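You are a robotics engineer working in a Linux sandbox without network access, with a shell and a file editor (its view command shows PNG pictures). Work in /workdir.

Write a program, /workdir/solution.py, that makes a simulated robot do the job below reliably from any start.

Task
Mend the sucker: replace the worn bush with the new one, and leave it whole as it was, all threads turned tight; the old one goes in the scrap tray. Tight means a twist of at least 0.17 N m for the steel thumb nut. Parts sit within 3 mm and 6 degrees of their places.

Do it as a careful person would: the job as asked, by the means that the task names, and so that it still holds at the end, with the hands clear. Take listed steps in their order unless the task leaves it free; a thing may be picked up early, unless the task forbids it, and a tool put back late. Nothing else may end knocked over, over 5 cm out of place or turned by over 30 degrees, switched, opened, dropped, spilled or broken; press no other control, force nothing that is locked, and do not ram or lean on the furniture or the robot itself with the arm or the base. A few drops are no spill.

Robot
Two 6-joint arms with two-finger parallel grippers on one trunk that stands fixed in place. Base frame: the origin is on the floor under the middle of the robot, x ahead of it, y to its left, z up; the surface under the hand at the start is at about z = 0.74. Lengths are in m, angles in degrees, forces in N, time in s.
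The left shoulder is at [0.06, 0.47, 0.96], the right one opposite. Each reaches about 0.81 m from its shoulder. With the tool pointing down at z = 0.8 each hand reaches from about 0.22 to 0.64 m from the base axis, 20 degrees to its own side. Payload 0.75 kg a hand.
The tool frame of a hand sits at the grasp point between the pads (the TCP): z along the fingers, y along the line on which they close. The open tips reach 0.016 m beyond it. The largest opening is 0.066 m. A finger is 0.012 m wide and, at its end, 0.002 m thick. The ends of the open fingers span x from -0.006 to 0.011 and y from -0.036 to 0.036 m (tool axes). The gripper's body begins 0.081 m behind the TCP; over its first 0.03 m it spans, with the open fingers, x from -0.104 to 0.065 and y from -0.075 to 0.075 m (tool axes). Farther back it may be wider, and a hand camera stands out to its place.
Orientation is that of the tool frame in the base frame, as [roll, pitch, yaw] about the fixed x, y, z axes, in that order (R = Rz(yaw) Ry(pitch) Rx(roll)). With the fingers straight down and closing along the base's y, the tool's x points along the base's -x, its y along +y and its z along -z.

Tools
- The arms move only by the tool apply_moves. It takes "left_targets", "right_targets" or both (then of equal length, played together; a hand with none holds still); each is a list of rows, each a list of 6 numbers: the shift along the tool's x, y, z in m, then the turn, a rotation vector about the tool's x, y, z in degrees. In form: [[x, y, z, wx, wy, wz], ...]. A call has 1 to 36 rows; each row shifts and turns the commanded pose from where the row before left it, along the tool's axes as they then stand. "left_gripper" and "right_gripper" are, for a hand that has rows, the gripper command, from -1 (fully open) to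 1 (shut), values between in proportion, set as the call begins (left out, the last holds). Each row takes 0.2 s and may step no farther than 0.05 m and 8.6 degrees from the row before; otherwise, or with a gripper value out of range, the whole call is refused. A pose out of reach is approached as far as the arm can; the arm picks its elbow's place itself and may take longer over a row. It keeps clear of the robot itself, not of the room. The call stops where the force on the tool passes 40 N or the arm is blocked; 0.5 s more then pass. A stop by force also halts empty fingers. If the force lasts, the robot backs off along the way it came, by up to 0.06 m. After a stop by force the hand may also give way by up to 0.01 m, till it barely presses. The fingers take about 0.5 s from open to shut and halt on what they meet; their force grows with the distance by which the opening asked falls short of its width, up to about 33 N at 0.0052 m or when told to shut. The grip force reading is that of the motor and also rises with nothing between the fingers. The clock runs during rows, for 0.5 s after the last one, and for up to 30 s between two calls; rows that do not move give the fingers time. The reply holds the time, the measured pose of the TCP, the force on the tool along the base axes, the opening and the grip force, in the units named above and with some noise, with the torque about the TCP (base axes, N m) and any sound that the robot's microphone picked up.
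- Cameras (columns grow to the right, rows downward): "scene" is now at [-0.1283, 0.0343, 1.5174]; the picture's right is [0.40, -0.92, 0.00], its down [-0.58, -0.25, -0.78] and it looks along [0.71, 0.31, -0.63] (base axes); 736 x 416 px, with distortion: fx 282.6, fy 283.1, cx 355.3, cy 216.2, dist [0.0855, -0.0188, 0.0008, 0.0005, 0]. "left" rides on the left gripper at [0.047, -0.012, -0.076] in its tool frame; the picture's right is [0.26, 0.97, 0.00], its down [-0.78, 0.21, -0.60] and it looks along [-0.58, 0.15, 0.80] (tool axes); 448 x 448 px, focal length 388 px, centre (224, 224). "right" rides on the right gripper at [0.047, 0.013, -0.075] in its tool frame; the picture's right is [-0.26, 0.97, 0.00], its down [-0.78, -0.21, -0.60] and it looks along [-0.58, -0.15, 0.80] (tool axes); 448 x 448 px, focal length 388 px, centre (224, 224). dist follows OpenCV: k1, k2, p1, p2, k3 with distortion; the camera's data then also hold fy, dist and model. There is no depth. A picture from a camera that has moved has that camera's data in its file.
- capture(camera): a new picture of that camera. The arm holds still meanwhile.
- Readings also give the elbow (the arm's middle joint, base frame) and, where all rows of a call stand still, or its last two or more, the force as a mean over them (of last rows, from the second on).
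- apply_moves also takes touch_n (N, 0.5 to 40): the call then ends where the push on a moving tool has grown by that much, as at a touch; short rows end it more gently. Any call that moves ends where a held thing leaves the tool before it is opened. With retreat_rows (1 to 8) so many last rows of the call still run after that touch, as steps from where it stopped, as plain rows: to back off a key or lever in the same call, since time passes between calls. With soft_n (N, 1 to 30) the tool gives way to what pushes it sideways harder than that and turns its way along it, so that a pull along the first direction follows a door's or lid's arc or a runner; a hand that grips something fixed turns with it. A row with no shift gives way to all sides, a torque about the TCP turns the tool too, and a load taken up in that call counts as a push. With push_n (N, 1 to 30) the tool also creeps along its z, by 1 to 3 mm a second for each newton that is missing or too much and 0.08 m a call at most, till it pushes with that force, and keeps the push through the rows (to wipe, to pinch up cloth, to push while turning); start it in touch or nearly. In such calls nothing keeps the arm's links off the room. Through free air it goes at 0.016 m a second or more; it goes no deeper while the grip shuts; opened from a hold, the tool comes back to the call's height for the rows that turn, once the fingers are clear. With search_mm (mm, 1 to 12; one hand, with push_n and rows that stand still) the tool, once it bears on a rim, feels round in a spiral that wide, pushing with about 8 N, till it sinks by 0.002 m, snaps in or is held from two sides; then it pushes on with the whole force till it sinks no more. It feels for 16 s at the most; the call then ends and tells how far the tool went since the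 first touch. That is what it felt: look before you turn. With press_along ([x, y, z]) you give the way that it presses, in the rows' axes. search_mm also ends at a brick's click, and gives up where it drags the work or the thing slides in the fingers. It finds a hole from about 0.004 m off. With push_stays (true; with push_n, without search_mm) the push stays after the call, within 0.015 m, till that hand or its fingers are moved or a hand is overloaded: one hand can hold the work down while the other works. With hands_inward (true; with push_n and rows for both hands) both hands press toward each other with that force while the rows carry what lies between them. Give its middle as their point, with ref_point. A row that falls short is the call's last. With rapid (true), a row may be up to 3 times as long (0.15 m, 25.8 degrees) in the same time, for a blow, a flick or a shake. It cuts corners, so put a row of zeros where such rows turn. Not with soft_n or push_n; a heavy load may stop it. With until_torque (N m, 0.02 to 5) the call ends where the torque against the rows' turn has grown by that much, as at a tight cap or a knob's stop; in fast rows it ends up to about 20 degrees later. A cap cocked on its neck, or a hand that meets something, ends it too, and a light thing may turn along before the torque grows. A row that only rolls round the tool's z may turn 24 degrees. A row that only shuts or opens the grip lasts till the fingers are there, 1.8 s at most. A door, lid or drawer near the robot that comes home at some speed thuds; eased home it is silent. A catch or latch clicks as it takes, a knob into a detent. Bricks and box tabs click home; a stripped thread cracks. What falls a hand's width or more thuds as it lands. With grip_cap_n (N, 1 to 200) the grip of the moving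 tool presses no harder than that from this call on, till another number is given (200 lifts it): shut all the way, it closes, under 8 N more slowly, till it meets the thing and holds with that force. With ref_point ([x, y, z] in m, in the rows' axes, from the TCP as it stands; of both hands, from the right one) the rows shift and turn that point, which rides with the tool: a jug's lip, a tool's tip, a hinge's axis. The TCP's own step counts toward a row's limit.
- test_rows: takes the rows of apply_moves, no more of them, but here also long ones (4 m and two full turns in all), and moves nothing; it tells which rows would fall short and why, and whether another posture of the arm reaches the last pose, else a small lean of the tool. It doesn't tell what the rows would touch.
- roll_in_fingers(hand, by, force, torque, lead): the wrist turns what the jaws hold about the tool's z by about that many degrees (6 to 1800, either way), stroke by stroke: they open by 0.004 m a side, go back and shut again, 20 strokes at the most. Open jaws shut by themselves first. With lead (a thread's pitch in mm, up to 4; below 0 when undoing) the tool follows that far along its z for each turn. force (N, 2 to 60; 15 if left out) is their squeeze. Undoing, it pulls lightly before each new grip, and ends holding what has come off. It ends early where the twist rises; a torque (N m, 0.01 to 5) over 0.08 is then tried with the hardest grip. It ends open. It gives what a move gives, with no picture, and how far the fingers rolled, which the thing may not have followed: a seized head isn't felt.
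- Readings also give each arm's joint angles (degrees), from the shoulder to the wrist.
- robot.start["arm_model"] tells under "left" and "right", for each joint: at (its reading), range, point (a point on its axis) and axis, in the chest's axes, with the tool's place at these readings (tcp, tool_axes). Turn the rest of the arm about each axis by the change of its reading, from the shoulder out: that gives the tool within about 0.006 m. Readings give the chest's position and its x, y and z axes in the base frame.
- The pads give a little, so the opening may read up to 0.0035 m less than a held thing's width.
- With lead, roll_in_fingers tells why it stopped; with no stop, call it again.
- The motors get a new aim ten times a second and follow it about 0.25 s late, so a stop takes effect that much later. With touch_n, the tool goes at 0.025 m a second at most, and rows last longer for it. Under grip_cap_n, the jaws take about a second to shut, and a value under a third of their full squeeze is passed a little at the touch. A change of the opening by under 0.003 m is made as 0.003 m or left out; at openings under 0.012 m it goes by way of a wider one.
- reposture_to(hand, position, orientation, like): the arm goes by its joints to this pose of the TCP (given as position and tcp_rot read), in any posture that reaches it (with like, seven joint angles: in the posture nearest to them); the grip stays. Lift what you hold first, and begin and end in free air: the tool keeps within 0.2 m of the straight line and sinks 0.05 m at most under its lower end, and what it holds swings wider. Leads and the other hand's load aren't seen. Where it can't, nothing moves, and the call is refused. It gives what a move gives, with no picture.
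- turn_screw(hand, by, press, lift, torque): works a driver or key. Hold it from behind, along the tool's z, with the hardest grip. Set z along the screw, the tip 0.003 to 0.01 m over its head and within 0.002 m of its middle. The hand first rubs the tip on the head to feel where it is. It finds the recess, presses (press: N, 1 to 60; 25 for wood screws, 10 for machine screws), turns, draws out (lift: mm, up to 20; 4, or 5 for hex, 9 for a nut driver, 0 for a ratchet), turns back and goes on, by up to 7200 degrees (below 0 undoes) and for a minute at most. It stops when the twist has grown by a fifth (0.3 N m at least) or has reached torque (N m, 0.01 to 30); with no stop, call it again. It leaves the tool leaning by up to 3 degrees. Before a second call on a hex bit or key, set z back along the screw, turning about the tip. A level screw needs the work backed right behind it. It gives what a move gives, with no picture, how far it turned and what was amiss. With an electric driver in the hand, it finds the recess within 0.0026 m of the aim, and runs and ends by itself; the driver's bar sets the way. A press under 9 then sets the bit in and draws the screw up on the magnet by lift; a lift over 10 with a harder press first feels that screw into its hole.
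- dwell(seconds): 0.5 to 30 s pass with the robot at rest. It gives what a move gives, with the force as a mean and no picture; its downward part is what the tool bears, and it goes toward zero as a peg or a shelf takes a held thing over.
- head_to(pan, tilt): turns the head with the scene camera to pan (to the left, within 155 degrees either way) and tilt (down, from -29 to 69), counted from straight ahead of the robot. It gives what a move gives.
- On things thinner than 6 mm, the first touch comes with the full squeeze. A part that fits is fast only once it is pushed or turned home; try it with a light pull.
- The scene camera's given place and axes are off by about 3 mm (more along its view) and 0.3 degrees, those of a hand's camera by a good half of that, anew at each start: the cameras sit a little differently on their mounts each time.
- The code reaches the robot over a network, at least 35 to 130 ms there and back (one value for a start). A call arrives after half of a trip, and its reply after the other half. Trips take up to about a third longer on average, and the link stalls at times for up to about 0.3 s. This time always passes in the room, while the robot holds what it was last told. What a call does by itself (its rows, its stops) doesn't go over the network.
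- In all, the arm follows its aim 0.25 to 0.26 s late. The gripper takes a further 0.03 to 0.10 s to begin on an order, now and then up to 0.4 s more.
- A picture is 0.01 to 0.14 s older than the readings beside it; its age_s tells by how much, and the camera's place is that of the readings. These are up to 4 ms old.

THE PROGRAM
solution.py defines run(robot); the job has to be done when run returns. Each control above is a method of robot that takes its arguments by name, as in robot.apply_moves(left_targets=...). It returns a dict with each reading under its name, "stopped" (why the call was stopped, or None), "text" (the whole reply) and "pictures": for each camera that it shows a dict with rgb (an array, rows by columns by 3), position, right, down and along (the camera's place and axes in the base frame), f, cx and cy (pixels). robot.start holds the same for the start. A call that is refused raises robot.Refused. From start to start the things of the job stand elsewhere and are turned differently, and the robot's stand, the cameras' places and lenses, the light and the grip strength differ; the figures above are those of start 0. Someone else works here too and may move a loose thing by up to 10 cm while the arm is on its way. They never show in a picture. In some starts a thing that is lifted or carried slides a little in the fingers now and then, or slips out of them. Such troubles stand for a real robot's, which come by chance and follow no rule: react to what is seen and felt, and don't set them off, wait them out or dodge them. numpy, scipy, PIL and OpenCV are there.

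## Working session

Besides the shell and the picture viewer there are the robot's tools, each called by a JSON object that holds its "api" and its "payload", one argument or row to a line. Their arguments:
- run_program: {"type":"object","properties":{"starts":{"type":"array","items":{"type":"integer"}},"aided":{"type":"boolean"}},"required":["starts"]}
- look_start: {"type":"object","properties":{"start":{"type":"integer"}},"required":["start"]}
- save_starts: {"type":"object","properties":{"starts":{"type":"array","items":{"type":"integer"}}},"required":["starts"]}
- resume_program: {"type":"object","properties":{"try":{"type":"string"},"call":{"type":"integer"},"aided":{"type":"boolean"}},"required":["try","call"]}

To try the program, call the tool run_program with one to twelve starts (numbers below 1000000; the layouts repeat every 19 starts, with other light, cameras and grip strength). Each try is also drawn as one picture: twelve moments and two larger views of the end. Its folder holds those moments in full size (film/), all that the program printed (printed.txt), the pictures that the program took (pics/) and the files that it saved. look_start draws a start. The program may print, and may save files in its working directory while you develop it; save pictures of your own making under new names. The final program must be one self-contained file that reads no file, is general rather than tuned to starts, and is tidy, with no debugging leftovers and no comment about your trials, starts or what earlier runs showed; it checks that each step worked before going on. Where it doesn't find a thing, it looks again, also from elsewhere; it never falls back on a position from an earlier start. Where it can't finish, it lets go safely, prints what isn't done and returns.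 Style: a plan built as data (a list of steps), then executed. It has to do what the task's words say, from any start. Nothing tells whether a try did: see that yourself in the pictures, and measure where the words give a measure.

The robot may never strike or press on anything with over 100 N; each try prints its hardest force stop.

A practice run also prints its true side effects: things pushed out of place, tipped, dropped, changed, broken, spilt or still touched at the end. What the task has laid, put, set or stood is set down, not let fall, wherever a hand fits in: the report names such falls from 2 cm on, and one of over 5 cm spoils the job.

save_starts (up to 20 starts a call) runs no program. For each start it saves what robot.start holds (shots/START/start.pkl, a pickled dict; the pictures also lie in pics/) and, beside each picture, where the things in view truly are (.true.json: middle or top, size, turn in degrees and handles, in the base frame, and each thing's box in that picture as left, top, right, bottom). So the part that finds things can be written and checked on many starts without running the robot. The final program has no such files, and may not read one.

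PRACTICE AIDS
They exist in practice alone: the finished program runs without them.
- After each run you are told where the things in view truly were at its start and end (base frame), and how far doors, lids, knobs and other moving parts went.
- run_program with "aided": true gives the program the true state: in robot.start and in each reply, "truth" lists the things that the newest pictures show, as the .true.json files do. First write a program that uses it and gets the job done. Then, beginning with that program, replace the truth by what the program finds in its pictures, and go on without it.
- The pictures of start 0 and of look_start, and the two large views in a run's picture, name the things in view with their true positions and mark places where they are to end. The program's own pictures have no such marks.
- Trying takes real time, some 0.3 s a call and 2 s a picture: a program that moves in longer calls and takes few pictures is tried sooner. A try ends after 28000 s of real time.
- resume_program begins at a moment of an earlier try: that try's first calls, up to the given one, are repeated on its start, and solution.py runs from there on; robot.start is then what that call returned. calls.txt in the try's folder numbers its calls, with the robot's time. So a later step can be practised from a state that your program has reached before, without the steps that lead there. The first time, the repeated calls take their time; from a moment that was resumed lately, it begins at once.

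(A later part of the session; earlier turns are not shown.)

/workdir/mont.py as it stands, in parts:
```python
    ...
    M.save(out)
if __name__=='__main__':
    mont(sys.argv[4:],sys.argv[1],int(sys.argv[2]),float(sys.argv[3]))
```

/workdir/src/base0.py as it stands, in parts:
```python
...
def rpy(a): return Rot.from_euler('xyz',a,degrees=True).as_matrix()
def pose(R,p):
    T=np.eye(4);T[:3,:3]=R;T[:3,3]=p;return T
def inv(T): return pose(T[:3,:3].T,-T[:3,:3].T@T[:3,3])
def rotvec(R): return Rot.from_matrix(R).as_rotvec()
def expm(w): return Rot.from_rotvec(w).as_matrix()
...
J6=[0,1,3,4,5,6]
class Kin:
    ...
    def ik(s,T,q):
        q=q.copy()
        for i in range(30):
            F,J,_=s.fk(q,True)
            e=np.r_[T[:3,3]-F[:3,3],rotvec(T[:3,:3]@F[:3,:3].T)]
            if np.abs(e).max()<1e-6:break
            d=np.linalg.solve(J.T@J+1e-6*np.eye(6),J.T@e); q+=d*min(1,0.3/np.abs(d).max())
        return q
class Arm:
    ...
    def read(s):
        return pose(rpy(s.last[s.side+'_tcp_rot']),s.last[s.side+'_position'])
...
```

View /workdir/v/a.png

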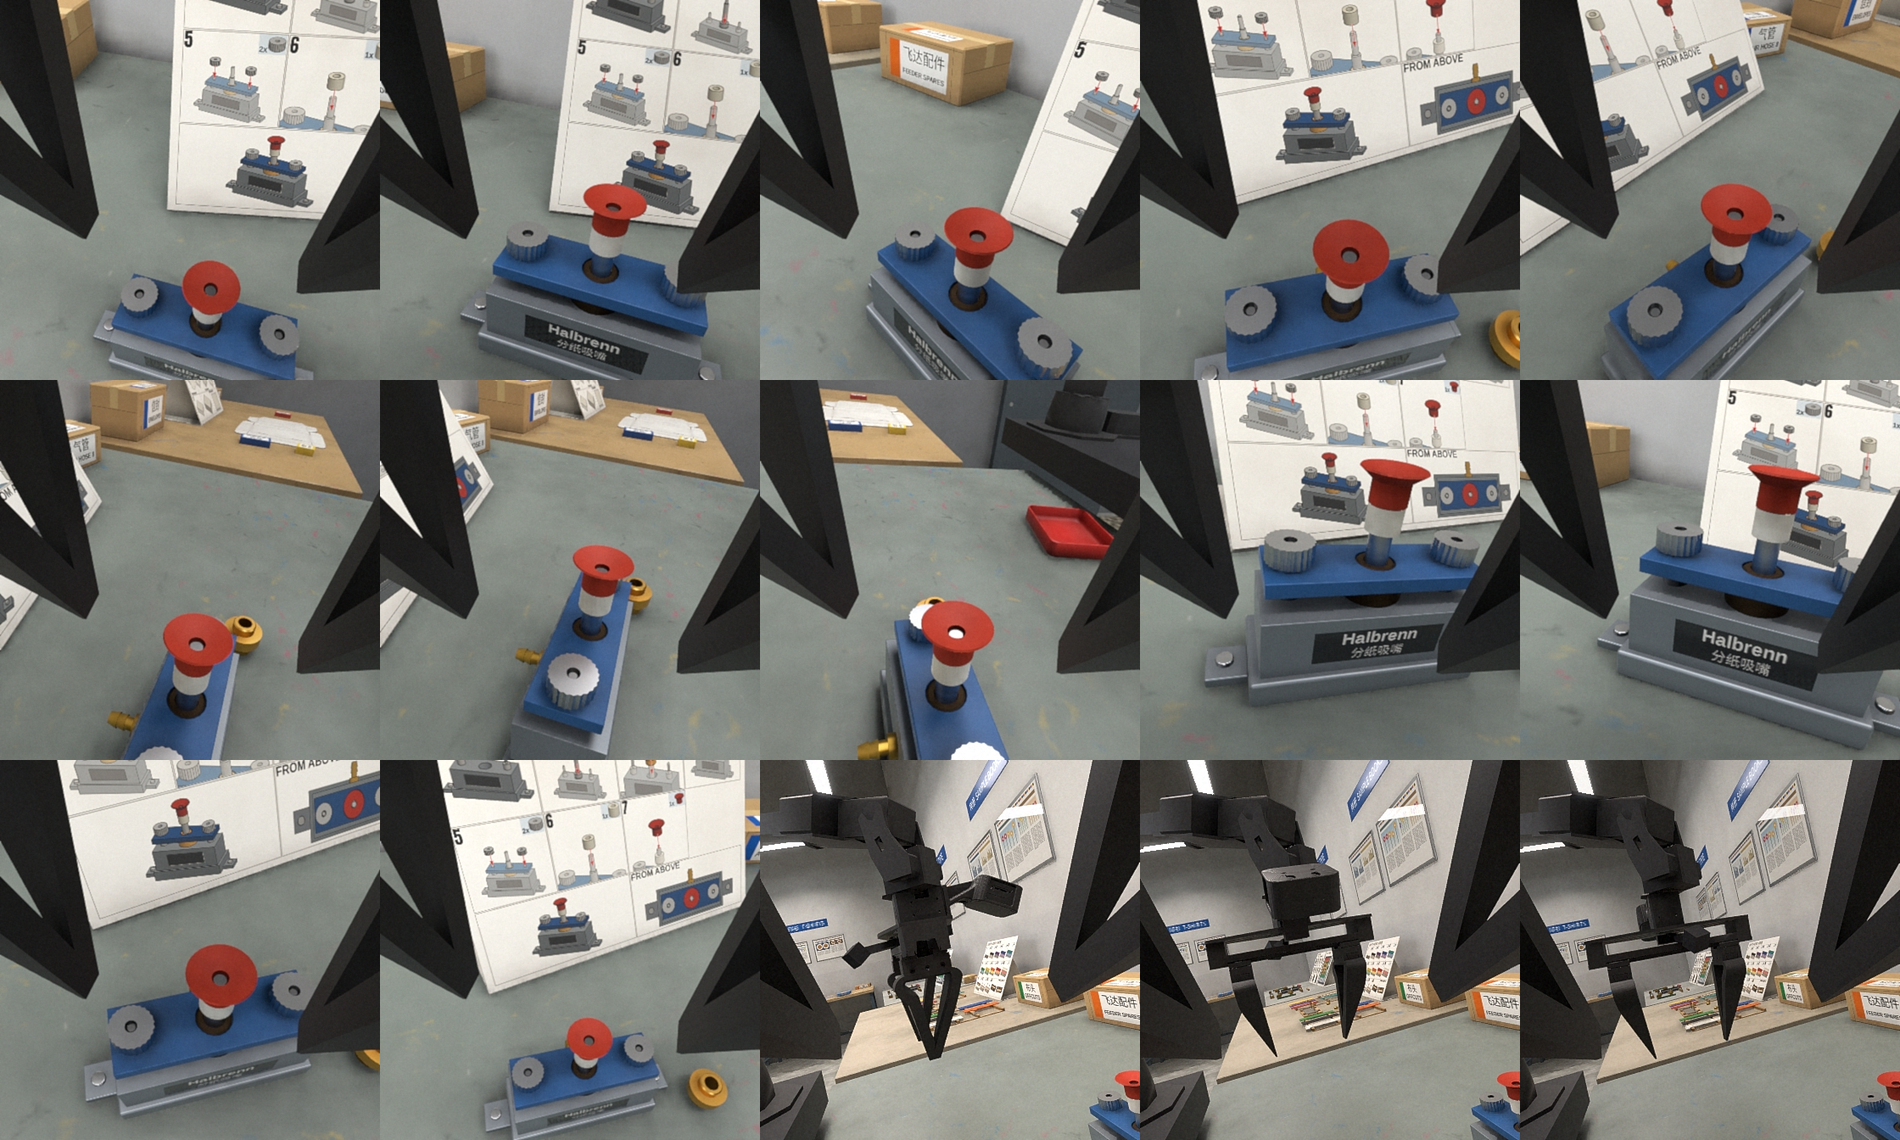

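```bash
cd /workdir; python3 - <<'E'
exec(open('src/base0.py').read())
import cv2
from PIL import Image
for s in [0,1,2,3,5,8,12]:
  st=pickle.load(open(f'shots/{s}/start.pkl','rb'))
  for side in ['left','right']:
    p=st['pictures'][side]
    T=pose(rpy(st[side+'_tcp_rot']),st[side+'_position'])
    C=pose(np.array([p['right'],p['down'],p['along']]).T,p['position'])
    X=inv(T)@C
    g=cv2.GaussianBlur(p['rgb'],(0,0),0.8).max(2)
    m=(g<62).astype(np.uint8)
    cs,_=cv2.findContours(m,cv2.RETR_EXTERNAL,cv2.CHAIN_APPROX_NONE)
    print(s,side,np.round(X[:3,3]*1000,1),np.round(X[:3,2],3),p['f'],p['cx'],p['cy'])
    if side=='left' or s==0:
      for c in sorted(cs,key=cv2.contourArea)[-2:]:
        a=cv2.approxPolyDP(c,1.5,True)[:,0]
        sg=-1 if a[:,0].mean()<224 else 1
        d=np.c_[(a+.5-224)/p['f'],np.ones(len(a))]@X[:3,:3].T
        t=(sg*0.033-X[1,3])/d[:,1]
        P=X[:3,3]+d*t[:,None]
        print('   ',sg,[(tuple(int(u) for u in i),tuple(float(v) for v in np.round(j[[0,2]]*1000,1))) for i,j in zip(a,P) if 0<i[0]<447 or i[1]<447][:7])
log=pickle.load(open('runs/003_start1/log.pkl','rb'))
P=[e['pic']['rgb'] for e in log if e['kind']=='pic']
g=lambda a:(255*(a/255.)**0.55).astype(np.uint8)
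M=np.hstack([g(P[12][::-1,::-1][130:370,80:330]),g(P[13][::-1,::-1][130:370,50:300]),g(P[14][::-1,::-1][130:370,50:300])])
Image.fromarray(M).resize((1875,600),Image.LANCZOS).save('v/a.png')
E
```

```text
0 left [ 46.4 -12.6 -75.5] [-0.575  0.153  0.803] 388.0 224.0 224.0
    -1 [((93, 102), (10.3, 10.0)), ((0, 105), (25.2, -32.4)), ((0, 308), (-4.2, -37.2)), ((92, 139), (0.6, 11.4))]
    1 [((351, 168), (7.2, 16.2)), ((336, 197), (-2.3, 16.2)), ((358, 304), (-9.2, -17.2)), ((359, 321), (-10.9, -20.6)), ((350, 324), (-14.2, -18.8)), ((351, 327), (-14.2, -19.6)), ((359, 326), (-11.4, -21.5))]
0 right [ 46.9  13.8 -76.4] [-0.575 -0.153  0.804] 388.0 224.0 224.0
    1 [((342, 107), (7.2, 16.3)), ((340, 108), (6.0, 18.7)), ((342, 143), (-4.4, 20.1)), ((447, 348), (-8.6, -41.4)), ((447, 115), (25.8, -35.9))]
    -1 [((90, 171), (7.9, 13.9)), ((75, 176), (11.0, 5.9)), ((0, 217), (19.5, -22.6)), ((0, 300), (10.7, -33.7)), ((36, 265), (8.0, -22.5)), ((38, 266), (7.5, -22.3)), ((0, 333), (7.6, -37.7))]
1 left [ 46.5 -12.5 -75.5] [-0.576  0.152  0.803] 388.0 224.0 224.0
    -1 [((96, 103), (9.0, 13.1)), ((52, 103), (19.4, -15.6)), ((40, 106), (20.8, -20.5)), ((14, 106), (23.8, -28.8)), ((13, 102), (24.4, -29.0)), ((0, 99), (25.9, -32.1)), ((0, 313), (-5.1, -37.3))]
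    1 [((347, 167), (6.2, 18.5)), ((332, 198), (-3.9, 18.1)), ((380, 447), (-17.0, -43.8)), ((447, 353), (6.2, -40.2)), ((397, 264), (5.7, -19.9)), ((399, 261), (6.5, -19.9)), ((447, 308), (10.4, -34.9))]
1 right [ 47.1  13.4 -76.6] [-0.575 -0.153  0.804] 388.0 224.0 224.0
2 left [ 46.6 -13.  -75.5] [-0.577  0.153  0.802] 388.0 224.0 224.0
    -1 [((97, 106), (8.6, 12.1)), ((84, 105), (13.0, 1.1)), ((0, 112), (24.9, -33.4)), ((0, 319), (-5.4, -38.3)), ((94, 146), (-1.6, 12.1)), ((97, 127), (2.7, 13.7))]
    1 [((353, 172), (6.8, 14.9)), ((338, 203), (-2.9, 14.2)), ((387, 447), (-15.3, -44.5)), ((447, 343), (6.9, -38.7)), ((407, 272), (6.7, -22.9)), ((409, 271), (7.2, -23.2)), ((447, 308), (10.2, -34.6))]
2 right [ 47.3  13.7 -76.6] [-0.577 -0.153  0.802] 388.0 224.0 224.0
3 left [ 46.2 -12.5 -74.9] [-0.577  0.153  0.802] 388.0 224.0 224.0
    -1 [((97, 101), (8.7, 14.6)), ((0, 106), (24.7, -31.7)), ((0, 312), (-5.5, -36.7)), ((2, 317), (-7.1, -36.3)), ((97, 138), (-2.1, 17.4)), ((99, 102), (7.7, 16.7))]
    1 [((355, 166), (8.3, 15.1)), ((340, 193), (-0.6, 15.6)), ((393, 447), (-13.6, -44.8)), ((447, 332), (7.9, -37.2)), ((444, 330), (7.6, -36.6)), ((405, 261), (7.5, -20.7)), ((407, 257), (8.3, -20.5))]
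3 right [ 47.   13.9 -76.8] [-0.577 -0.152  0.803] 388.0 224.0 224.0
5 left [ 46.3 -12.7 -75.3] [-0.576  0.155  0.803] 388.0 224.0 224.0
    -1 [((0, 95), (26.1, -32.2)), ((0, 289), (-1.0, -36.5)), ((88, 133), (3.7, 7.4)), ((90, 94), (12.9, 7.1))]
    1 [((348, 160), (7.5, 20.2)), ((333, 192), (-2.7, 19.4)), ((384, 447), (-15.8, -44.2)), ((447, 339), (7.4, -38.4)), ((401, 258), (7.2, -19.7)), ((403, 256), (7.8, -19.8)), ((447, 299), (11.2, -33.6))]
5 right [ 46.9  13.3 -76.5] [-0.578 -0.151  0.802] 388.0 224.0 224.0
8 left [ 46.4 -12.7 -75.6] [-0.576  0.155  0.803] 388.0 224.0 224.0
    -1 [((95, 105), (8.6, 12.2)), ((0, 110), (24.5, -32.6)), ((0, 315), (-5.8, -37.5)), ((46, 232), (-4.7, -18.8)), ((49, 230), (-5.4, -17.3)), ((52, 232), (-7.2, -15.6)), ((52, 241), (-9.6, -15.6))]
    1 [((346, 169), (5.5, 18.2)), ((332, 196), (-3.5, 18.3)), ((380, 447), (-16.9, -44.1)), ((447, 356), (5.9, -40.7)), ((398, 268), (5.5, -21.0)), ((399, 264), (6.2, -20.6)), ((447, 312), (10.0, -35.5))]
8 right [ 47.2  13.4 -76.6] [-0.577 -0.151  0.802] 388.0 224.0 224.0
12 left [ 46.4 -12.4 -75.1] [-0.576  0.154  0.802] 388.0 224.0 224.0
    -1 [((95, 110), (6.8, 14.0)), ((82, 109), (11.3, 2.8)), ((0, 116), (23.6, -31.7)), ((0, 319), (-7.1, -36.7)), ((91, 151), (-3.5, 12.8)), ((94, 138), (-0.9, 15.0))]
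    1 [((341, 172), (3.6, 20.3)), ((327, 202), (-6.3, 19.6)), ((372, 446), (-19.0, -42.5)), ((447, 371), (4.7, -42.0)), ((443, 367), (4.4, -41.1)), ((429, 339), (4.4, -36.1)), ((442, 322), (8.3, -35.7))]
12 right [ 47.2  13.6 -76.6] [-0.577 -0.151  0.803] 388.0 224.0 224.0
```

View /workdir/v/a.png

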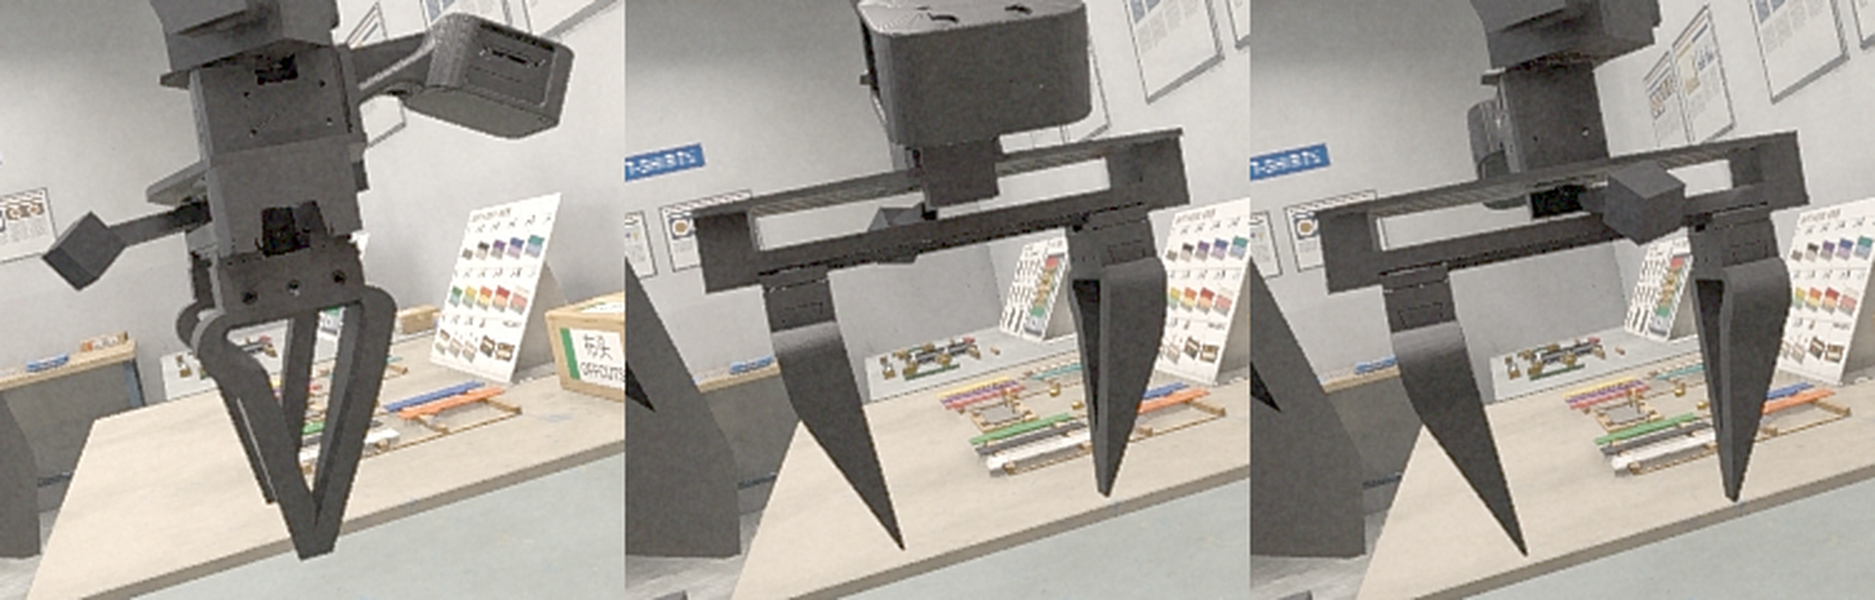

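```bash
cd /workdir; cat > src/vis0.py <<'E'
import cv2
MM=1e-3
def apply(T,P): return P@T[:3,:3].T+T[:3,3]
def circle(x,y,z,r,step=1.5):
    a=np.linspace(0,2*np.pi,max(14,int(2*np.pi*r/step)),endpoint=False)
    c,s=np.cos(a),np.sin(a)
    return np.c_[x+r*c,y+r*s,np.full_like(a,z),-s,c,0*a]
def line(a,b,step=2.5,n=None):
    a,b=np.array(a,float),np.array(b,float);L=np.linalg.norm(b-a)
    n=n or max(2,int(L/step))
    t=(np.arange(n)+.5)/n
    return np.c_[a+t[:,None]*(b-a),np.tile((b-a)/L,(n,1))]
class Round:
    def __init__(s,profile,bore=0,x=0):
        s.r,s.z=np.array(profile,float).T;s.bore=bore;s.x=x
    def inside(s,P,m=0.25):
        r=np.hypot(P[...,0]-s.x,P[...,1]);z=P[...,2]
        return (z>s.z[0]+m)&(z<s.z[-1]-m)&(r<np.minimum(np.interp(z-m,s.z,s.r),np.interp(z+m,s.z,s.r))-m)&(r>(s.bore+m if s.bore else -1))
    def edges(s,eye):
        out=[circle(s.x,0,z,r) for r,z in zip(s.r,s.z)]
        if s.bore: out.append(circle(s.x,0,s.z[-1],s.bore,1.))
        d=eye[:2]-[s.x,0];D=np.linalg.norm(d);az=np.arctan2(d[1],d[0])
        for r0,r1,z0,z1 in zip(s.r,s.r[1:],s.z,s.z[1:]):
            if z1-z0<1.5: continue
            k=(r0+(r1-r0)*(eye[2]-z0)/(z1-z0))/D
            if abs(k)>0.98: continue
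            for a in (az+np.arccos(k),az-np.arccos(k)):
                out.append(line([s.x+r0*np.cos(a),r0*np.sin(a),z0],[s.x+r1*np.cos(a),r1*np.sin(a),z1],1.2))
        return out
class Block:
    def __init__(s,hx,hy,z0,z1,holes=(),x=0,y=0):
        s.lo=np.array([x-hx,y-hy,z0],float);s.hi=np.array([x+hx,y+hy,z1],float);s.holes=holes
    def inside(s,P,m=0.25):
        v=((P>s.lo+m)&(P<s.hi-m)).all(-1)
        for x,r in s.holes: v&=np.hypot(P[...,0]-x,P[...,1])>r+m
        return v
    def edges(s,eye):
        (a,b,c),(A,B,C)=s.lo,s.hi
        out=[]
        ring=[(a,b),(A,b),(A,B),(a,B)]
        for p,q in zip(ring,ring[1:]+ring[:1]):
            out+=[line([*p,c],[*q,c]),line([*p,C],[*q,C]),line([*p,c],[*p,C])]
        return out+[circle(x,0,C,r,1.) for x,r in s.holes]
class Label:
    def __init__(s,hx,y,z0,z1): s.c=[[-hx,y,z0],[hx,y,z0],[hx,y,z1],[-hx,y,z1]]
    def inside(s,P): return np.zeros(P.shape[:-1],bool)
    def edges(s,eye): return [line(p,q,2.) for p,q in zip(s.c,s.c[1:]+s.c[:1])]
RAY=np.cumsum(np.linspace(0.5,3.5,64))
def project(P,f=388.): return P[...,:2]/P[...,2:]*f+223.5
def visible(P,solids):
    """P in camera frame (mm); solids: (shapes, pose in camera frame, mm)"""
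    d=np.linalg.norm(P,axis=1)
    Q=P[:,None]*np.maximum(1-RAY/d[:,None],0.05)[...,None]
    ok=np.ones(len(P),bool)
    for shapes,T in solids:
        X=apply(inv(T),Q)
        for s in shapes: ok&=~s.inside(X).any(1)
    return ok
def samples(shapes,T,solids,mask=None,ids=False):
    eye=inv(T)[:3,3]
    L=[e for s in shapes for e in s.edges(eye)]
    E=np.vstack(L)
    P=apply(T,E[:,:3]);uv=project(P)
    ok=(P[:,2]>20)&(uv>4).all(1)&(uv<443).all(1)
    if mask is not None: ok[ok]=~mask[uv[ok,1].astype(int),uv[ok,0].astype(int)]
    ok[ok]=visible(P[ok],solids)
    return (E[ok],ok) if ids else E[ok]
def normals(E,T):
    P=apply(T,E[:,:3]);uv=project(P)
    t=project(P+0.1*E[:,3:]@T[:3,:3].T)-uv
    t/=np.linalg.norm(t,axis=1)[:,None]+1e-12
    return P,uv,np.c_[-t[:,1],t[:,0]]
def candidates(img,uv,n,reach):
    s=np.arange(-reach-1.5,reach+1.6,0.5)
    t=np.c_[n[:,1],-n[:,0]]
    prof=0
    for k in (-1.2,0,1.2):
        X=(uv[:,None]+s[:,None]*n[:,None]+k*t[:,None]).astype(np.float32)
        prof=prof+cv2.remap(img,X[...,0],X[...,1],cv2.INTER_CUBIC,borderMode=cv2.BORDER_REPLICATE)/3
    g=np.linalg.norm(prof[:,2:]-prof[:,:-2],axis=2)/np.sqrt(3)
    a,b,c=g[:,:-2],g[:,1:-1],g[:,2:]
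    peak=(b>a)&(b>=c)
    off=s[2:-2]+0.25*(a-c)/np.minimum(a-2*b+c,-1e-6)*peak
    return off,np.where(peak,b,0)
def prep(rgb): return cv2.GaussianBlur(rgb.astype(np.float32),(0,0),0.7)
def overlay(rgb,uvs,scale=2,gamma=0.8):
    im=cv2.resize((255*(rgb/255.)**gamma).astype(np.uint8),None,fx=scale,fy=scale,interpolation=cv2.INTER_CUBIC)
    for uv,col in uvs:
        for u in (uv+.5)*scale-.5:
            cv2.circle(im,(int(u[0]*16),int(u[1]*16)),12,col,-1,cv2.LINE_AA,4)
    return im
E
cat > t1.py <<'E'
exec(open('src/base0.py').read());exec(open('src/vis0.py').read())
from PIL import Image
log=pickle.load(open('runs/003_start1/log.pkl','rb'))
P=[e for e in log if e['kind']=='pic']
def crop(i,box,s):
    a=P[i]['pic']['rgb']
    return Image.fromarray((255*(a/255.)**0.7).astype(np.uint8)[::-1,::-1]).crop(box).resize(((box[2]-box[0])*s,(box[3]-box[1])*s),Image.BICUBIC)
M=Image.new('RGB',(2000,1080))
M.paste(crop(8,(60,70,440,430),3),(0,0));M.paste(crop(6,(130,170,345,440),4),(1140,0));M.save('v/a.png')
E
python3 t1.py
```

```text
(no output)
```

View /workdir/v/a.png

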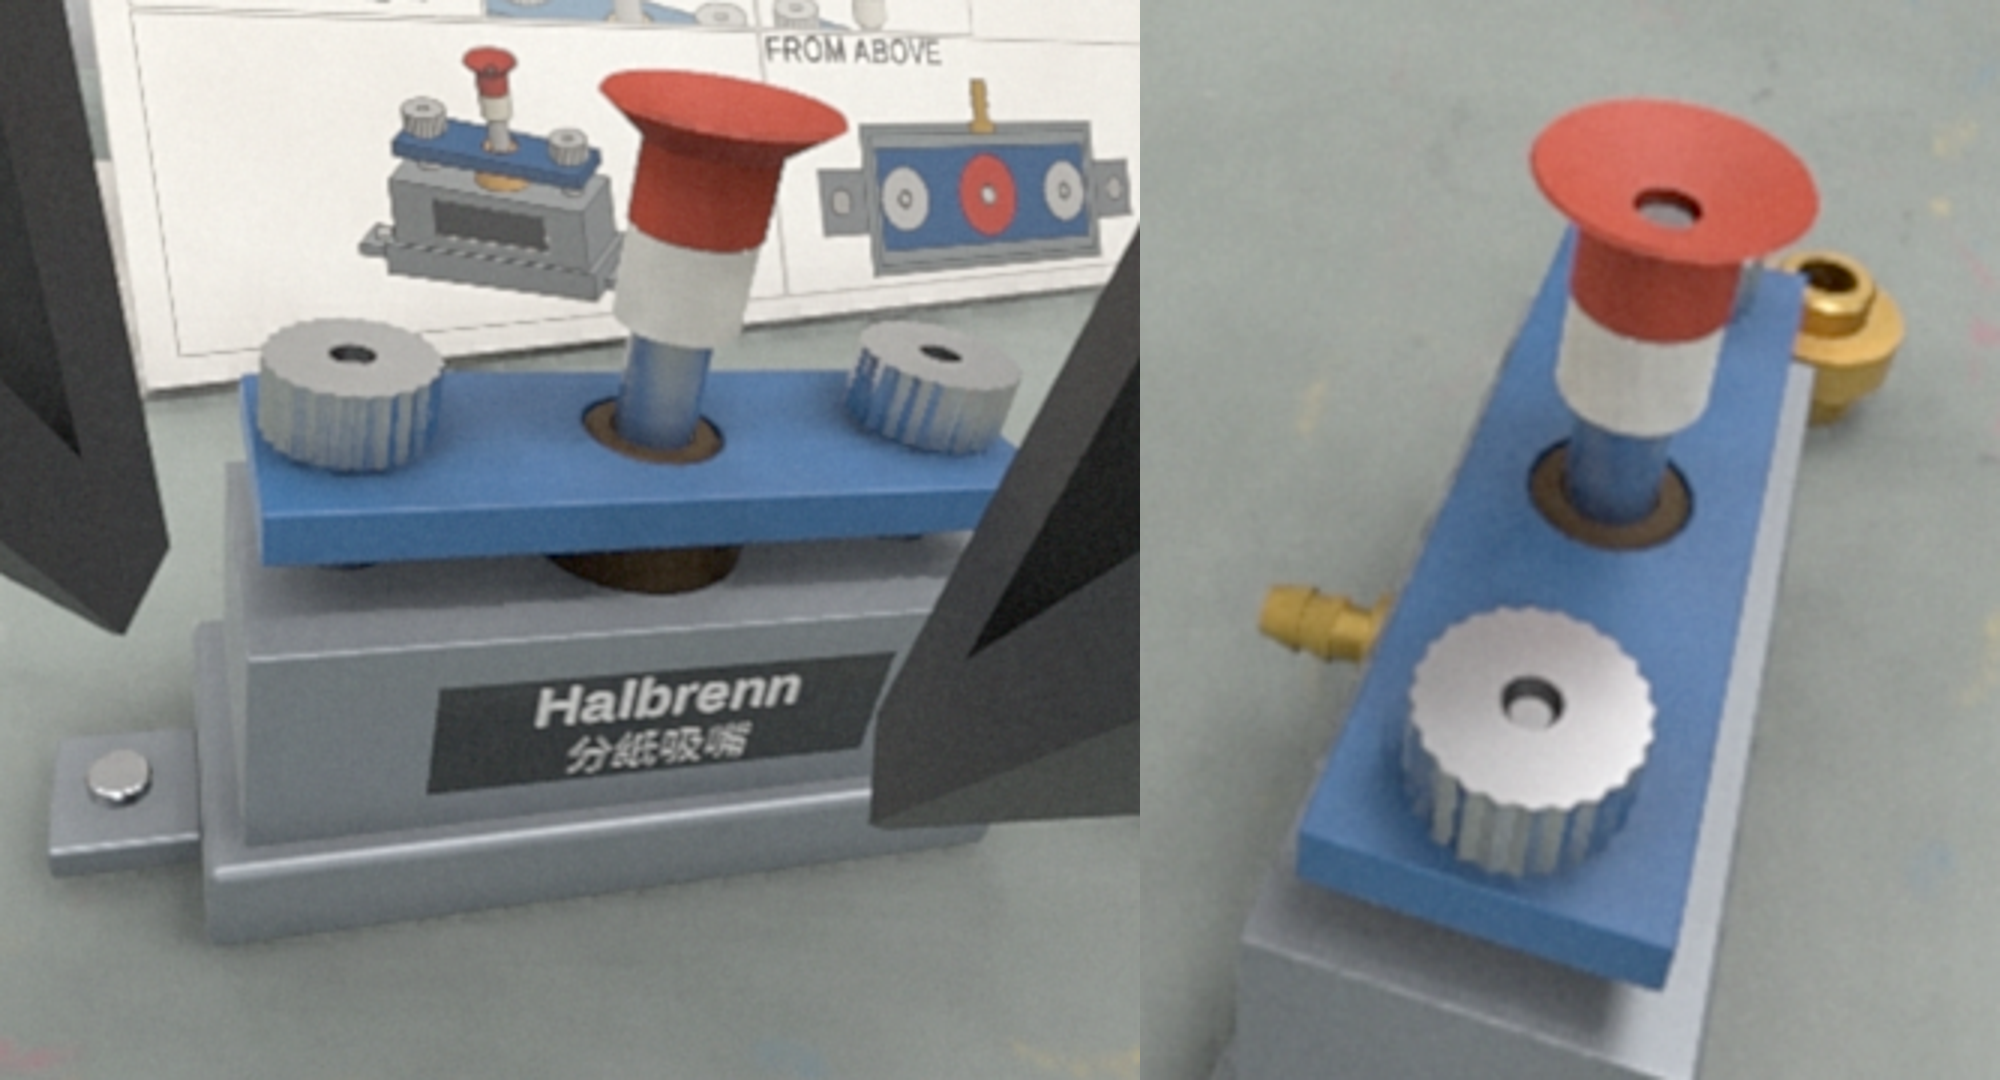

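```bash
cd /workdir; cat >> src/vis0.py <<'E'
def twist(x,c):
    R=expm(x[3:]);return pose(R,c-R@c+x[:3])
def edge_maps(img,blur=2.0):
    gx=cv2.Sobel(img,cv2.CV_32F,1,0,ksize=3)/8;gy=cv2.Sobel(img,cv2.CV_32F,0,1,ksize=3)/8
    mag=np.sqrt((gx**2+gy**2).mean(2))
    out=[]
    for a in np.arange(12)*np.pi/12:
        g=np.sqrt(((gx*np.cos(a)+gy*np.sin(a))**2).mean(2))
        v=(g/(mag+1e-3))**8*mag**2/(mag**2+16)
        v=cv2.GaussianBlur(v,(0,0),blur)
        out.append(v-cv2.GaussianBlur(v,(0,0),12))
    return np.array(out)
def shifts(maps,uv,n,reach,step=2):
    pad=reach+2
    M=np.pad(maps,((0,0),(pad,pad),(pad,pad)))
    k=np.round(np.arctan2(n[:,1],n[:,0])/(np.pi/12)).astype(int)%12
    u=np.round(uv).astype(int)
    S=0
    for (x,y),b in zip(u,k):
        if 0<=x<448 and 0<=y<448: S=S+M[b,y+2:y+2*reach+3:step,x+2:x+2*reach+3:step]
    i=np.unravel_index(np.argmax(S),S.shape)
    return S[i],np.array([i[1],i[0]])*step-reach
def refine(img,E,T,T0,sig,c,scales=(6,4,2.5,1.5,1,0.7,0.7),noise=3.):
    """sig: prior sigma about c in the part's axes"""
    W0=np.diag(1/np.array(sig)**2)
    for sc in scales:
        P,uv,n=normals(E,T)
        off,g=candidates(img,uv,n,max(2,int(2*sc+.5)))
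        g=g**2/(g**2+(noise*2.5)**2)*(g>noise)
        R=T[:3,:3]
        dP=np.c_[n*388/P[:,2:],-(n*(uv-223.5)).sum(1)/P[:,2]]@R
        J=np.c_[dP,np.cross(E[:,:3]-c,dP)]
        D=inv(T0)@T
        x0=np.r_[apply(D,c)-c,rotvec(D[:3,:3])]
        x=np.zeros(6)
        for _ in range(4):
            r=off-(J@x)[:,None]
            w=g*np.exp(-.5*(r/sc)**2)
            tot=w.sum(1)+1e-9
            tgt=(w*off).sum(1)/tot
            wi=tot/(tot+0.25)/max(sc,1.)**2/4
            H=J.T@(J*wi[:,None])+W0
            x=np.linalg.solve(H,J.T@(wi*tgt)-W0@x0)
        T=T@twist(x,c)
    return T,w.max(1),np.linalg.inv(H),tgt-J@x
E
cat > t2.py <<'E'
exec(open('src/base0.py').read());exec(open('src/vis0.py').read())
from PIL import Image
import time
G=dict(bx=60,by=22,bz=50,fx=64,fy=26,fz=14,lx=36,lz0=20,lz1=42,px=58,py=19,pz0=60,pz1=68,ph=10,nr=12,nz=80,nb=3,nx=45,
 rr=9,rz0=85,rz1=98.5,cr=9,cz1=110,cR=16,cz2=116,cb=3.5,pr=6,tx=84,ty=12,tz=5,fr=16)
def model(G):
    g=type('o',(),G)
    return [Block(g.bx,g.by,g.fz,g.bz),Block(g.fx,g.fy,0,g.fz),Block(g.tx,g.ty,0,g.tz),Label(g.lx,-g.by-.1,g.lz0,g.lz1),
     Block(g.px,g.py,g.pz0,g.pz1,[(0,g.ph)]),Round([(g.nr,g.pz1),(g.nr,g.nz)],g.nb,g.nx),Round([(g.nr,g.pz1),(g.nr,g.nz)],g.nb,-g.nx),
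     Round([(g.rr,g.rz0),(g.rr,g.rz1)]),Round([(g.cr,g.rz1),(g.cr,g.cz1),(g.cR,g.cz2)]),Round([(g.pr,g.pz1),(g.pr,g.rz0)]),Round([(g.fr,g.bz),(g.fr,g.pz0)])]
def fmask(rgb):
    g=cv2.GaussianBlur(rgb,(0,0),0.8).max(2)
    m=np.zeros((448,448),np.uint8)
    cv2.fillPoly(m,[np.array([(0,88),(104,90),(104,145),(0,330)]),np.array([(346,155),(447,200),(447,447),(365,447),(322,196)])],1)
    return m>0
def cam(p): return pose(Rot.from_matrix(np.array([p['right'],p['down'],p['along']]).T).as_matrix(),np.array(p['position'])*1000)
def locate(rgb,shapes,T0,mask,wide=True,c=np.array([0,0,70.]),sig=[15,15,15,.1,.1,.1]):
    img=prep(rgb)
    hyp=[T0]
    if wide:
        maps=edge_maps(img,2.5);maps[:,mask]=0
        E=samples(shapes,T0,[(shapes,T0)])
        pc=apply(T0,c);hs=[]
        for a in (-4,0,4):
          for k in (.88,.94,1,1.06,1.13):
            T=pose(np.eye(3),pc*(k-1))@twist(np.r_[0,0,0,np.radians(a)*pc/np.linalg.norm(pc)],pc)@T0
            P,uv,n=normals(E[::2],T)
            s,d=shifts(maps,uv,n,70)
            u=project(pc)+d;v=np.r_[(u-223.5)/388,1];v/=np.linalg.norm(v)
            hs.append((s,pose(expm(np.cross(pc/np.linalg.norm(pc),v)),np.zeros(3))@T))
        hs.sort(key=lambda h:-h[0]);hyp=[h[1] for h in hs[:5]]
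    best=None
    for T in hyp:
        for scales in ((6,4,3,2),(2,1.5,1,.7,.7)):
            E=samples(shapes,T,[(shapes,T)],mask)
            T,w,C,r=refine(img,E,T,T0,sig,c,scales)
        if best is None or w.mean()>best[0]: best=(w.mean(),T,E,w,C)
    return best
if __name__=='__main__':
    log=pickle.load(open('runs/003_start1/log.pkl','rb'))
    P=[e for e in log if e['kind']=='pic'][:12]
    S=pose(rpy([0,0,-90]),[540,170,740]);ims=[];out=[]
    for e in P:
        t=time.time()
        rgb=e['pic']['rgb'];C=cam(e['pic'])
        s,T,E,w,cov=locate(rgb,model(G),inv(C)@S,fmask(rgb))
        Ct=S@inv(T)
        print(round(s,2),len(E),np.round(Ct[:3,3]-C[:3,3],1),np.round(np.degrees(rotvec(Ct[:3,:3]@C[:3,:3].T)),2),round(time.time()-t,1))
        uv=project(apply(T,E[:,:3]))
        ims.append(overlay(rgb,[(uv[w>.3],(0,255,0)),(uv[w<=.3],(255,0,0))])[::-1,::-1]);out.append((rgb,T))
    pickle.dump(out,open('v/poses1.pkl','wb'))
    Image.fromarray(np.vstack([np.hstack([ims[i][200:] for i in r]) for r in ((1,4),(6,8))])).save('v/a.png')
E
python3 t2.py
```

```text
0.49 735 [2.4 3.6 5.5] [-0.41  2.22  1.55] 0.9
0.41 896 [0.5 6.2 1.9] [-0.57  1.26  1.94] 0.9
0.43 798 [-0.3  3.9  1.6] [-0.38  0.93  1.78] 0.8
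0.44 733 [1.6 4.1 4.9] [-0.37  2.18  1.63] 0.8
0.4 892 [1.8 4.3 4.5] [-0.41  2.21  1.55] 0.8
0.5 417 [1.2 5.9 3.3] [-1.01  1.47  1.3 ] 0.7
0.49 687 [0.4 5.9 1.8] [-1.45  1.1   1.31] 0.8
0.41 537 [6.4 5.7 2.1] [-1.07  2.48  0.13] 0.7
0.4 1056 [-0.1  4.6  1.5] [-0.36  1.56  2.28] 0.9
0.43 948 [3.1 5.9 3.4] [-0.21  1.57  2.49] 0.8
0.43 851 [2.2 4.  5.9] [-0.29  2.12  1.49] 0.8
0.48 1005 [-2.2  3.8  2.5] [-0.4   1.04  1.43] 0.9
```

View /workdir/v/a.png

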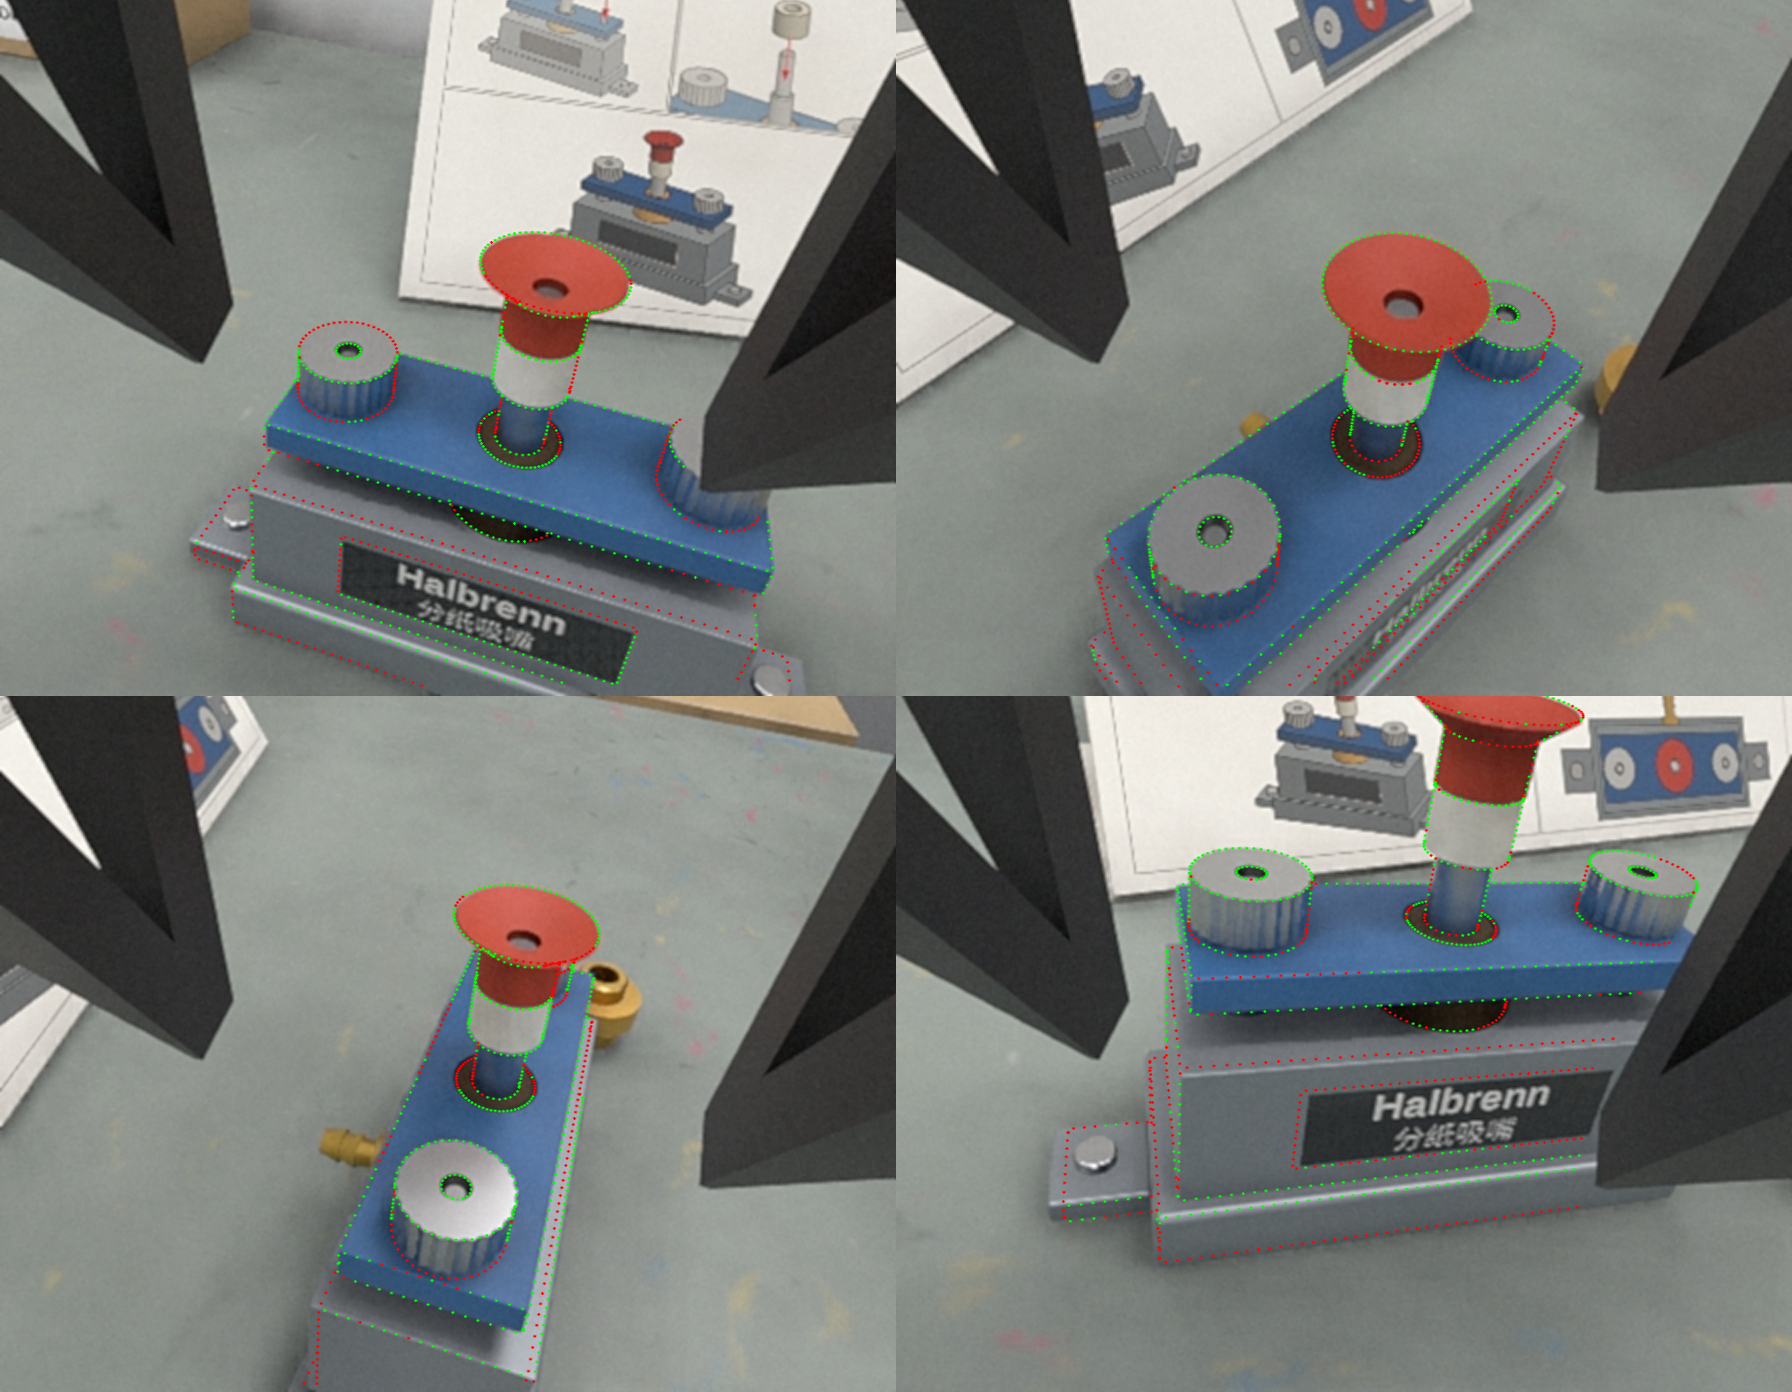

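```bash
cd /workdir; cat > ba.py <<'E'
def bundle(views,G,model,fixed,scales=(3,2,2,1.5,1,1,.7,.7),c=np.array([0,0,70.]),prior=3.):
    """views: list of dict(rgb,T,mask,[state],[occ]); model(G,state)"""
    G=dict(G);keys=[k for k in G if k not in fixed];K=len(keys);G0=dict(G)
    for sc in scales:
        H=np.eye(K)/prior**2;b=np.array([(G0[k]-G[k])/prior**2 for k in keys]);keep=[]
        for v in views:
            img=prep(v['rgb']);T=v['T'];st=v.get('state')
            sh=model(G,st)
            E,ok=samples(sh,T,[(sh,T)]+v.get('occ',[]),v['mask'],True)
            eye=inv(T)[:3,3]
            P,uv,n=normals(E,T)
            off,g=candidates(img,uv,n,max(2,int(2*sc+.5)))
            g=g**2/(g**2+7.5**2)*(g>3)
            dP=np.c_[n*388/P[:,2:],-(n*(uv-223.5)).sum(1)/P[:,2]]@T[:3,:3]
            J=np.c_[dP,np.cross(E[:,:3]-c,dP)]
            Jg=np.zeros((len(E),K))
            for i,k in enumerate(keys):
                for d in (1e-4,-1e-4):
                    E2=np.vstack([e for s in model({**G,k:G[k]+d},st) for e in s.edges(eye)])
                    if len(E2)==len(ok): Jg[:,i]=((E2[ok,:3]-E[:,:3])*dP).sum(1)/d;break
            w=g*np.exp(-.5*(off/sc)**2);tot=w.sum(1)+1e-9;tgt=(w*off).sum(1)/tot;wi=tot/(tot+.25)/4
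            A=J.T@(J*wi[:,None])+np.diag(1/np.array(v.get('sig',[5,5,5,.05,.05,.05]))**2);B=J.T@(Jg*wi[:,None]);a=J.T@(wi*tgt)
            H+=Jg.T@(Jg*wi[:,None])-B.T@np.linalg.solve(A,B);b+=Jg.T@(wi*tgt)-B.T@np.linalg.solve(A,a)
            keep.append((A,B,a));v['E']=E;v['w']=w.max(1)
        d=np.linalg.solve(H,b)
        for k,x in zip(keys,d):G[k]+=x*1.3
        for v,(A,B,a) in zip(views,keep): v['T']=v['T']@twist(np.linalg.solve(A,a-B@d)*1.3,c)
    sd=np.sqrt(np.diag(np.linalg.inv(H)))
    print(', '.join(f'{k}={G[k]:.2f}({s:.2f})' for k,s in zip(keys,sd)));print('score',np.round([v['w'].mean() for v in views],2))
    return G
E
cat > t3.py <<'E'
__name__='x'
exec(open('t2.py').read());exec(open('ba.py').read())
V=[dict(rgb=r,T=T,mask=fmask(r)) for r,T in pickle.load(open('v/poses1.pkl','rb'))]
G.update(tx=87,lx=35,lz1=41,fx=65,fy=27)
G=bundle(V,G,lambda G,s:model(G),['px','pz1'],scales=(3,2,2,1.5,1,1,1,.7,.7,.7))
pickle.dump((G,V),open('v/ba1.pkl','wb'))
log=pickle.load(open('runs/003_start1/log.pkl','rb'))
P=[e for e in log if e['kind']=='pic'][:12]
S=pose(rpy([0,0,-90]),[540,170,740]);K=Kin(log[0]['rep'],'left')
for e,v in zip(P,V):
    C=cam(e['pic']);Ct=S@inv(v['T']);r=e['rep']
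    T=pose(rpy(r['left_tcp_rot']),r['left_position']);qr=np.radians(r['left_joint angles'])[J6]
    q=K.ik(T,qr);X=inv(C)@pose(T[:3,:3],T[:3,3]*1000);Tt=Ct@X;Tt[:3,3]/=1000
    print(np.round(np.degrees(q)),'true-read',np.round(np.degrees(K.ik(Tt,q)-q),2),'read-cmd',np.round(np.degrees(q-K.ik(e['cmd'],q)),2),np.round((Tt-T)[:3,3]*1000,1))
E
time python3 t3.py
```

```text
bx=59.80(0.11), by=23.95(0.07), bz=49.81(0.12), fx=64.19(0.16), fy=27.17(0.09), fz=16.67(0.13), lx=34.99(0.14), lz0=23.10(0.17), lz1=42.84(0.15), py=18.95(0.05), pz0=60.63(0.12), ph=10.56(0.05), nr=11.77(0.04), nz=80.25(0.08), nb=3.14(0.07), nx=45.01(0.07), rr=9.17(0.05), rz0=85.70(0.15), rz1=99.05(0.12), cr=9.30(0.07), cz1=110.14(0.18), cR=15.97(0.05), cz2=115.29(0.10), cb=3.50(3.00), pr=6.15(0.07), tx=86.50(0.21), ty=11.50(0.13), tz=6.21(0.26), fr=16.56(0.12)
score [0.65 0.61 0.64 0.63 0.56 0.64 0.66 0.6  0.58 0.63 0.62 0.64]
[36. 33. 63. -6. 76. 37.] true-read [-0.78  0.15 -0.94  1.33  2.07  0.36] read-cmd [ 0.11 -0.18  1.02 -0.28 -0.39 -0.03] [-1.3  4.6  2.5]
[ 43.  24.  94. -24.  46.  57.] true-read [-0.83 -0.18 -0.2   1.55  1.55  0.24] read-cmd [ 0.03 -0.61 -0.08 -0.24  0.47  0.09] [-0.4  7.4  0.1]
[ 44.  38.  67. -21.  70.  79.] true-read [-0.64  0.16 -0.76  1.4   1.91  0.46] read-cmd [-0.04 -0.18 -0.35 -0.42  0.22 -0.26] [-1.5  4.8  0.7]
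[32. 35. 70. -1. 65.  3.] true-read [-0.89 -0.05 -0.51  1.34  1.77  0.33] read-cmd [ 0.01 -0.4  -0.32 -0.38  0.53  0.36] [-0.9  5.5  2.3]
[ 27.  31.  79.   9.  58. -37.] true-read [-1.    0.16 -0.77  1.32  1.87  0.35] read-cmd [ 0.06  0.5  -0.08 -0.54  0.09  0.57] [0.4 5.1 2.3]
[ 23.  37.  67.  19.  69. -73.] true-read [-1.1   0.67 -1.68  1.33  2.43  0.45] read-cmd [ 0.   -0.38  0.4  -0.65  0.03  0.32] [2.1 4.9 3.6]
[ 19.  35.  74.  20.  66. -79.] true-read [-0.96  0.73 -1.76  1.14  2.46  0.76] read-cmd [ 0.03 -0.26  0.04 -0.63  0.03  0.26] [2.1 3.8 3.4]
[ 22.  51.  42.  20.  89. -99.] true-read [-0.97  1.58 -3.47  1.39  3.06  0.86] read-cmd [-0.09 -0.15  0.2  -0.21  0.02 -0.  ] [2.8 4.3 4.3]
[ 33.  24. 107.  -4.  25.   6.] true-read [-1.07 -0.08 -0.43  2.1   1.96 -0.45] read-cmd [ 0.09 -0.05 -0.48 -0.61  0.25  0.44] [0.4 7.1 0. ]
[ 45.  29. 102. -41.  34.  76.] true-read [-0.87 -0.19 -0.42  2.36  1.75 -0.5 ] read-cmd [-0.05 -0.42 -0.23 -0.85  0.47  0.61] [1.3 8.6 0.8]
[32. 40. 59. -1. 80.  2.] true-read [-0.83  0.07 -0.84  1.17  1.97  0.42] read-cmd [-0.02 -0.57 -0.21 -0.53  0.3   0.38] [-0.9  4.9  3.7]
[32. 25. 69. -1. 78.  3.] true-read [-0.95  0.02 -0.59  1.3   1.72  0.28] read-cmd [ 0.06  1.7  -0.72 -0.28  0.33  0.22] [-1.   5.4  2.3]
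real	0m10.366s
user	0m10.026s
sys	0m0.213s
```

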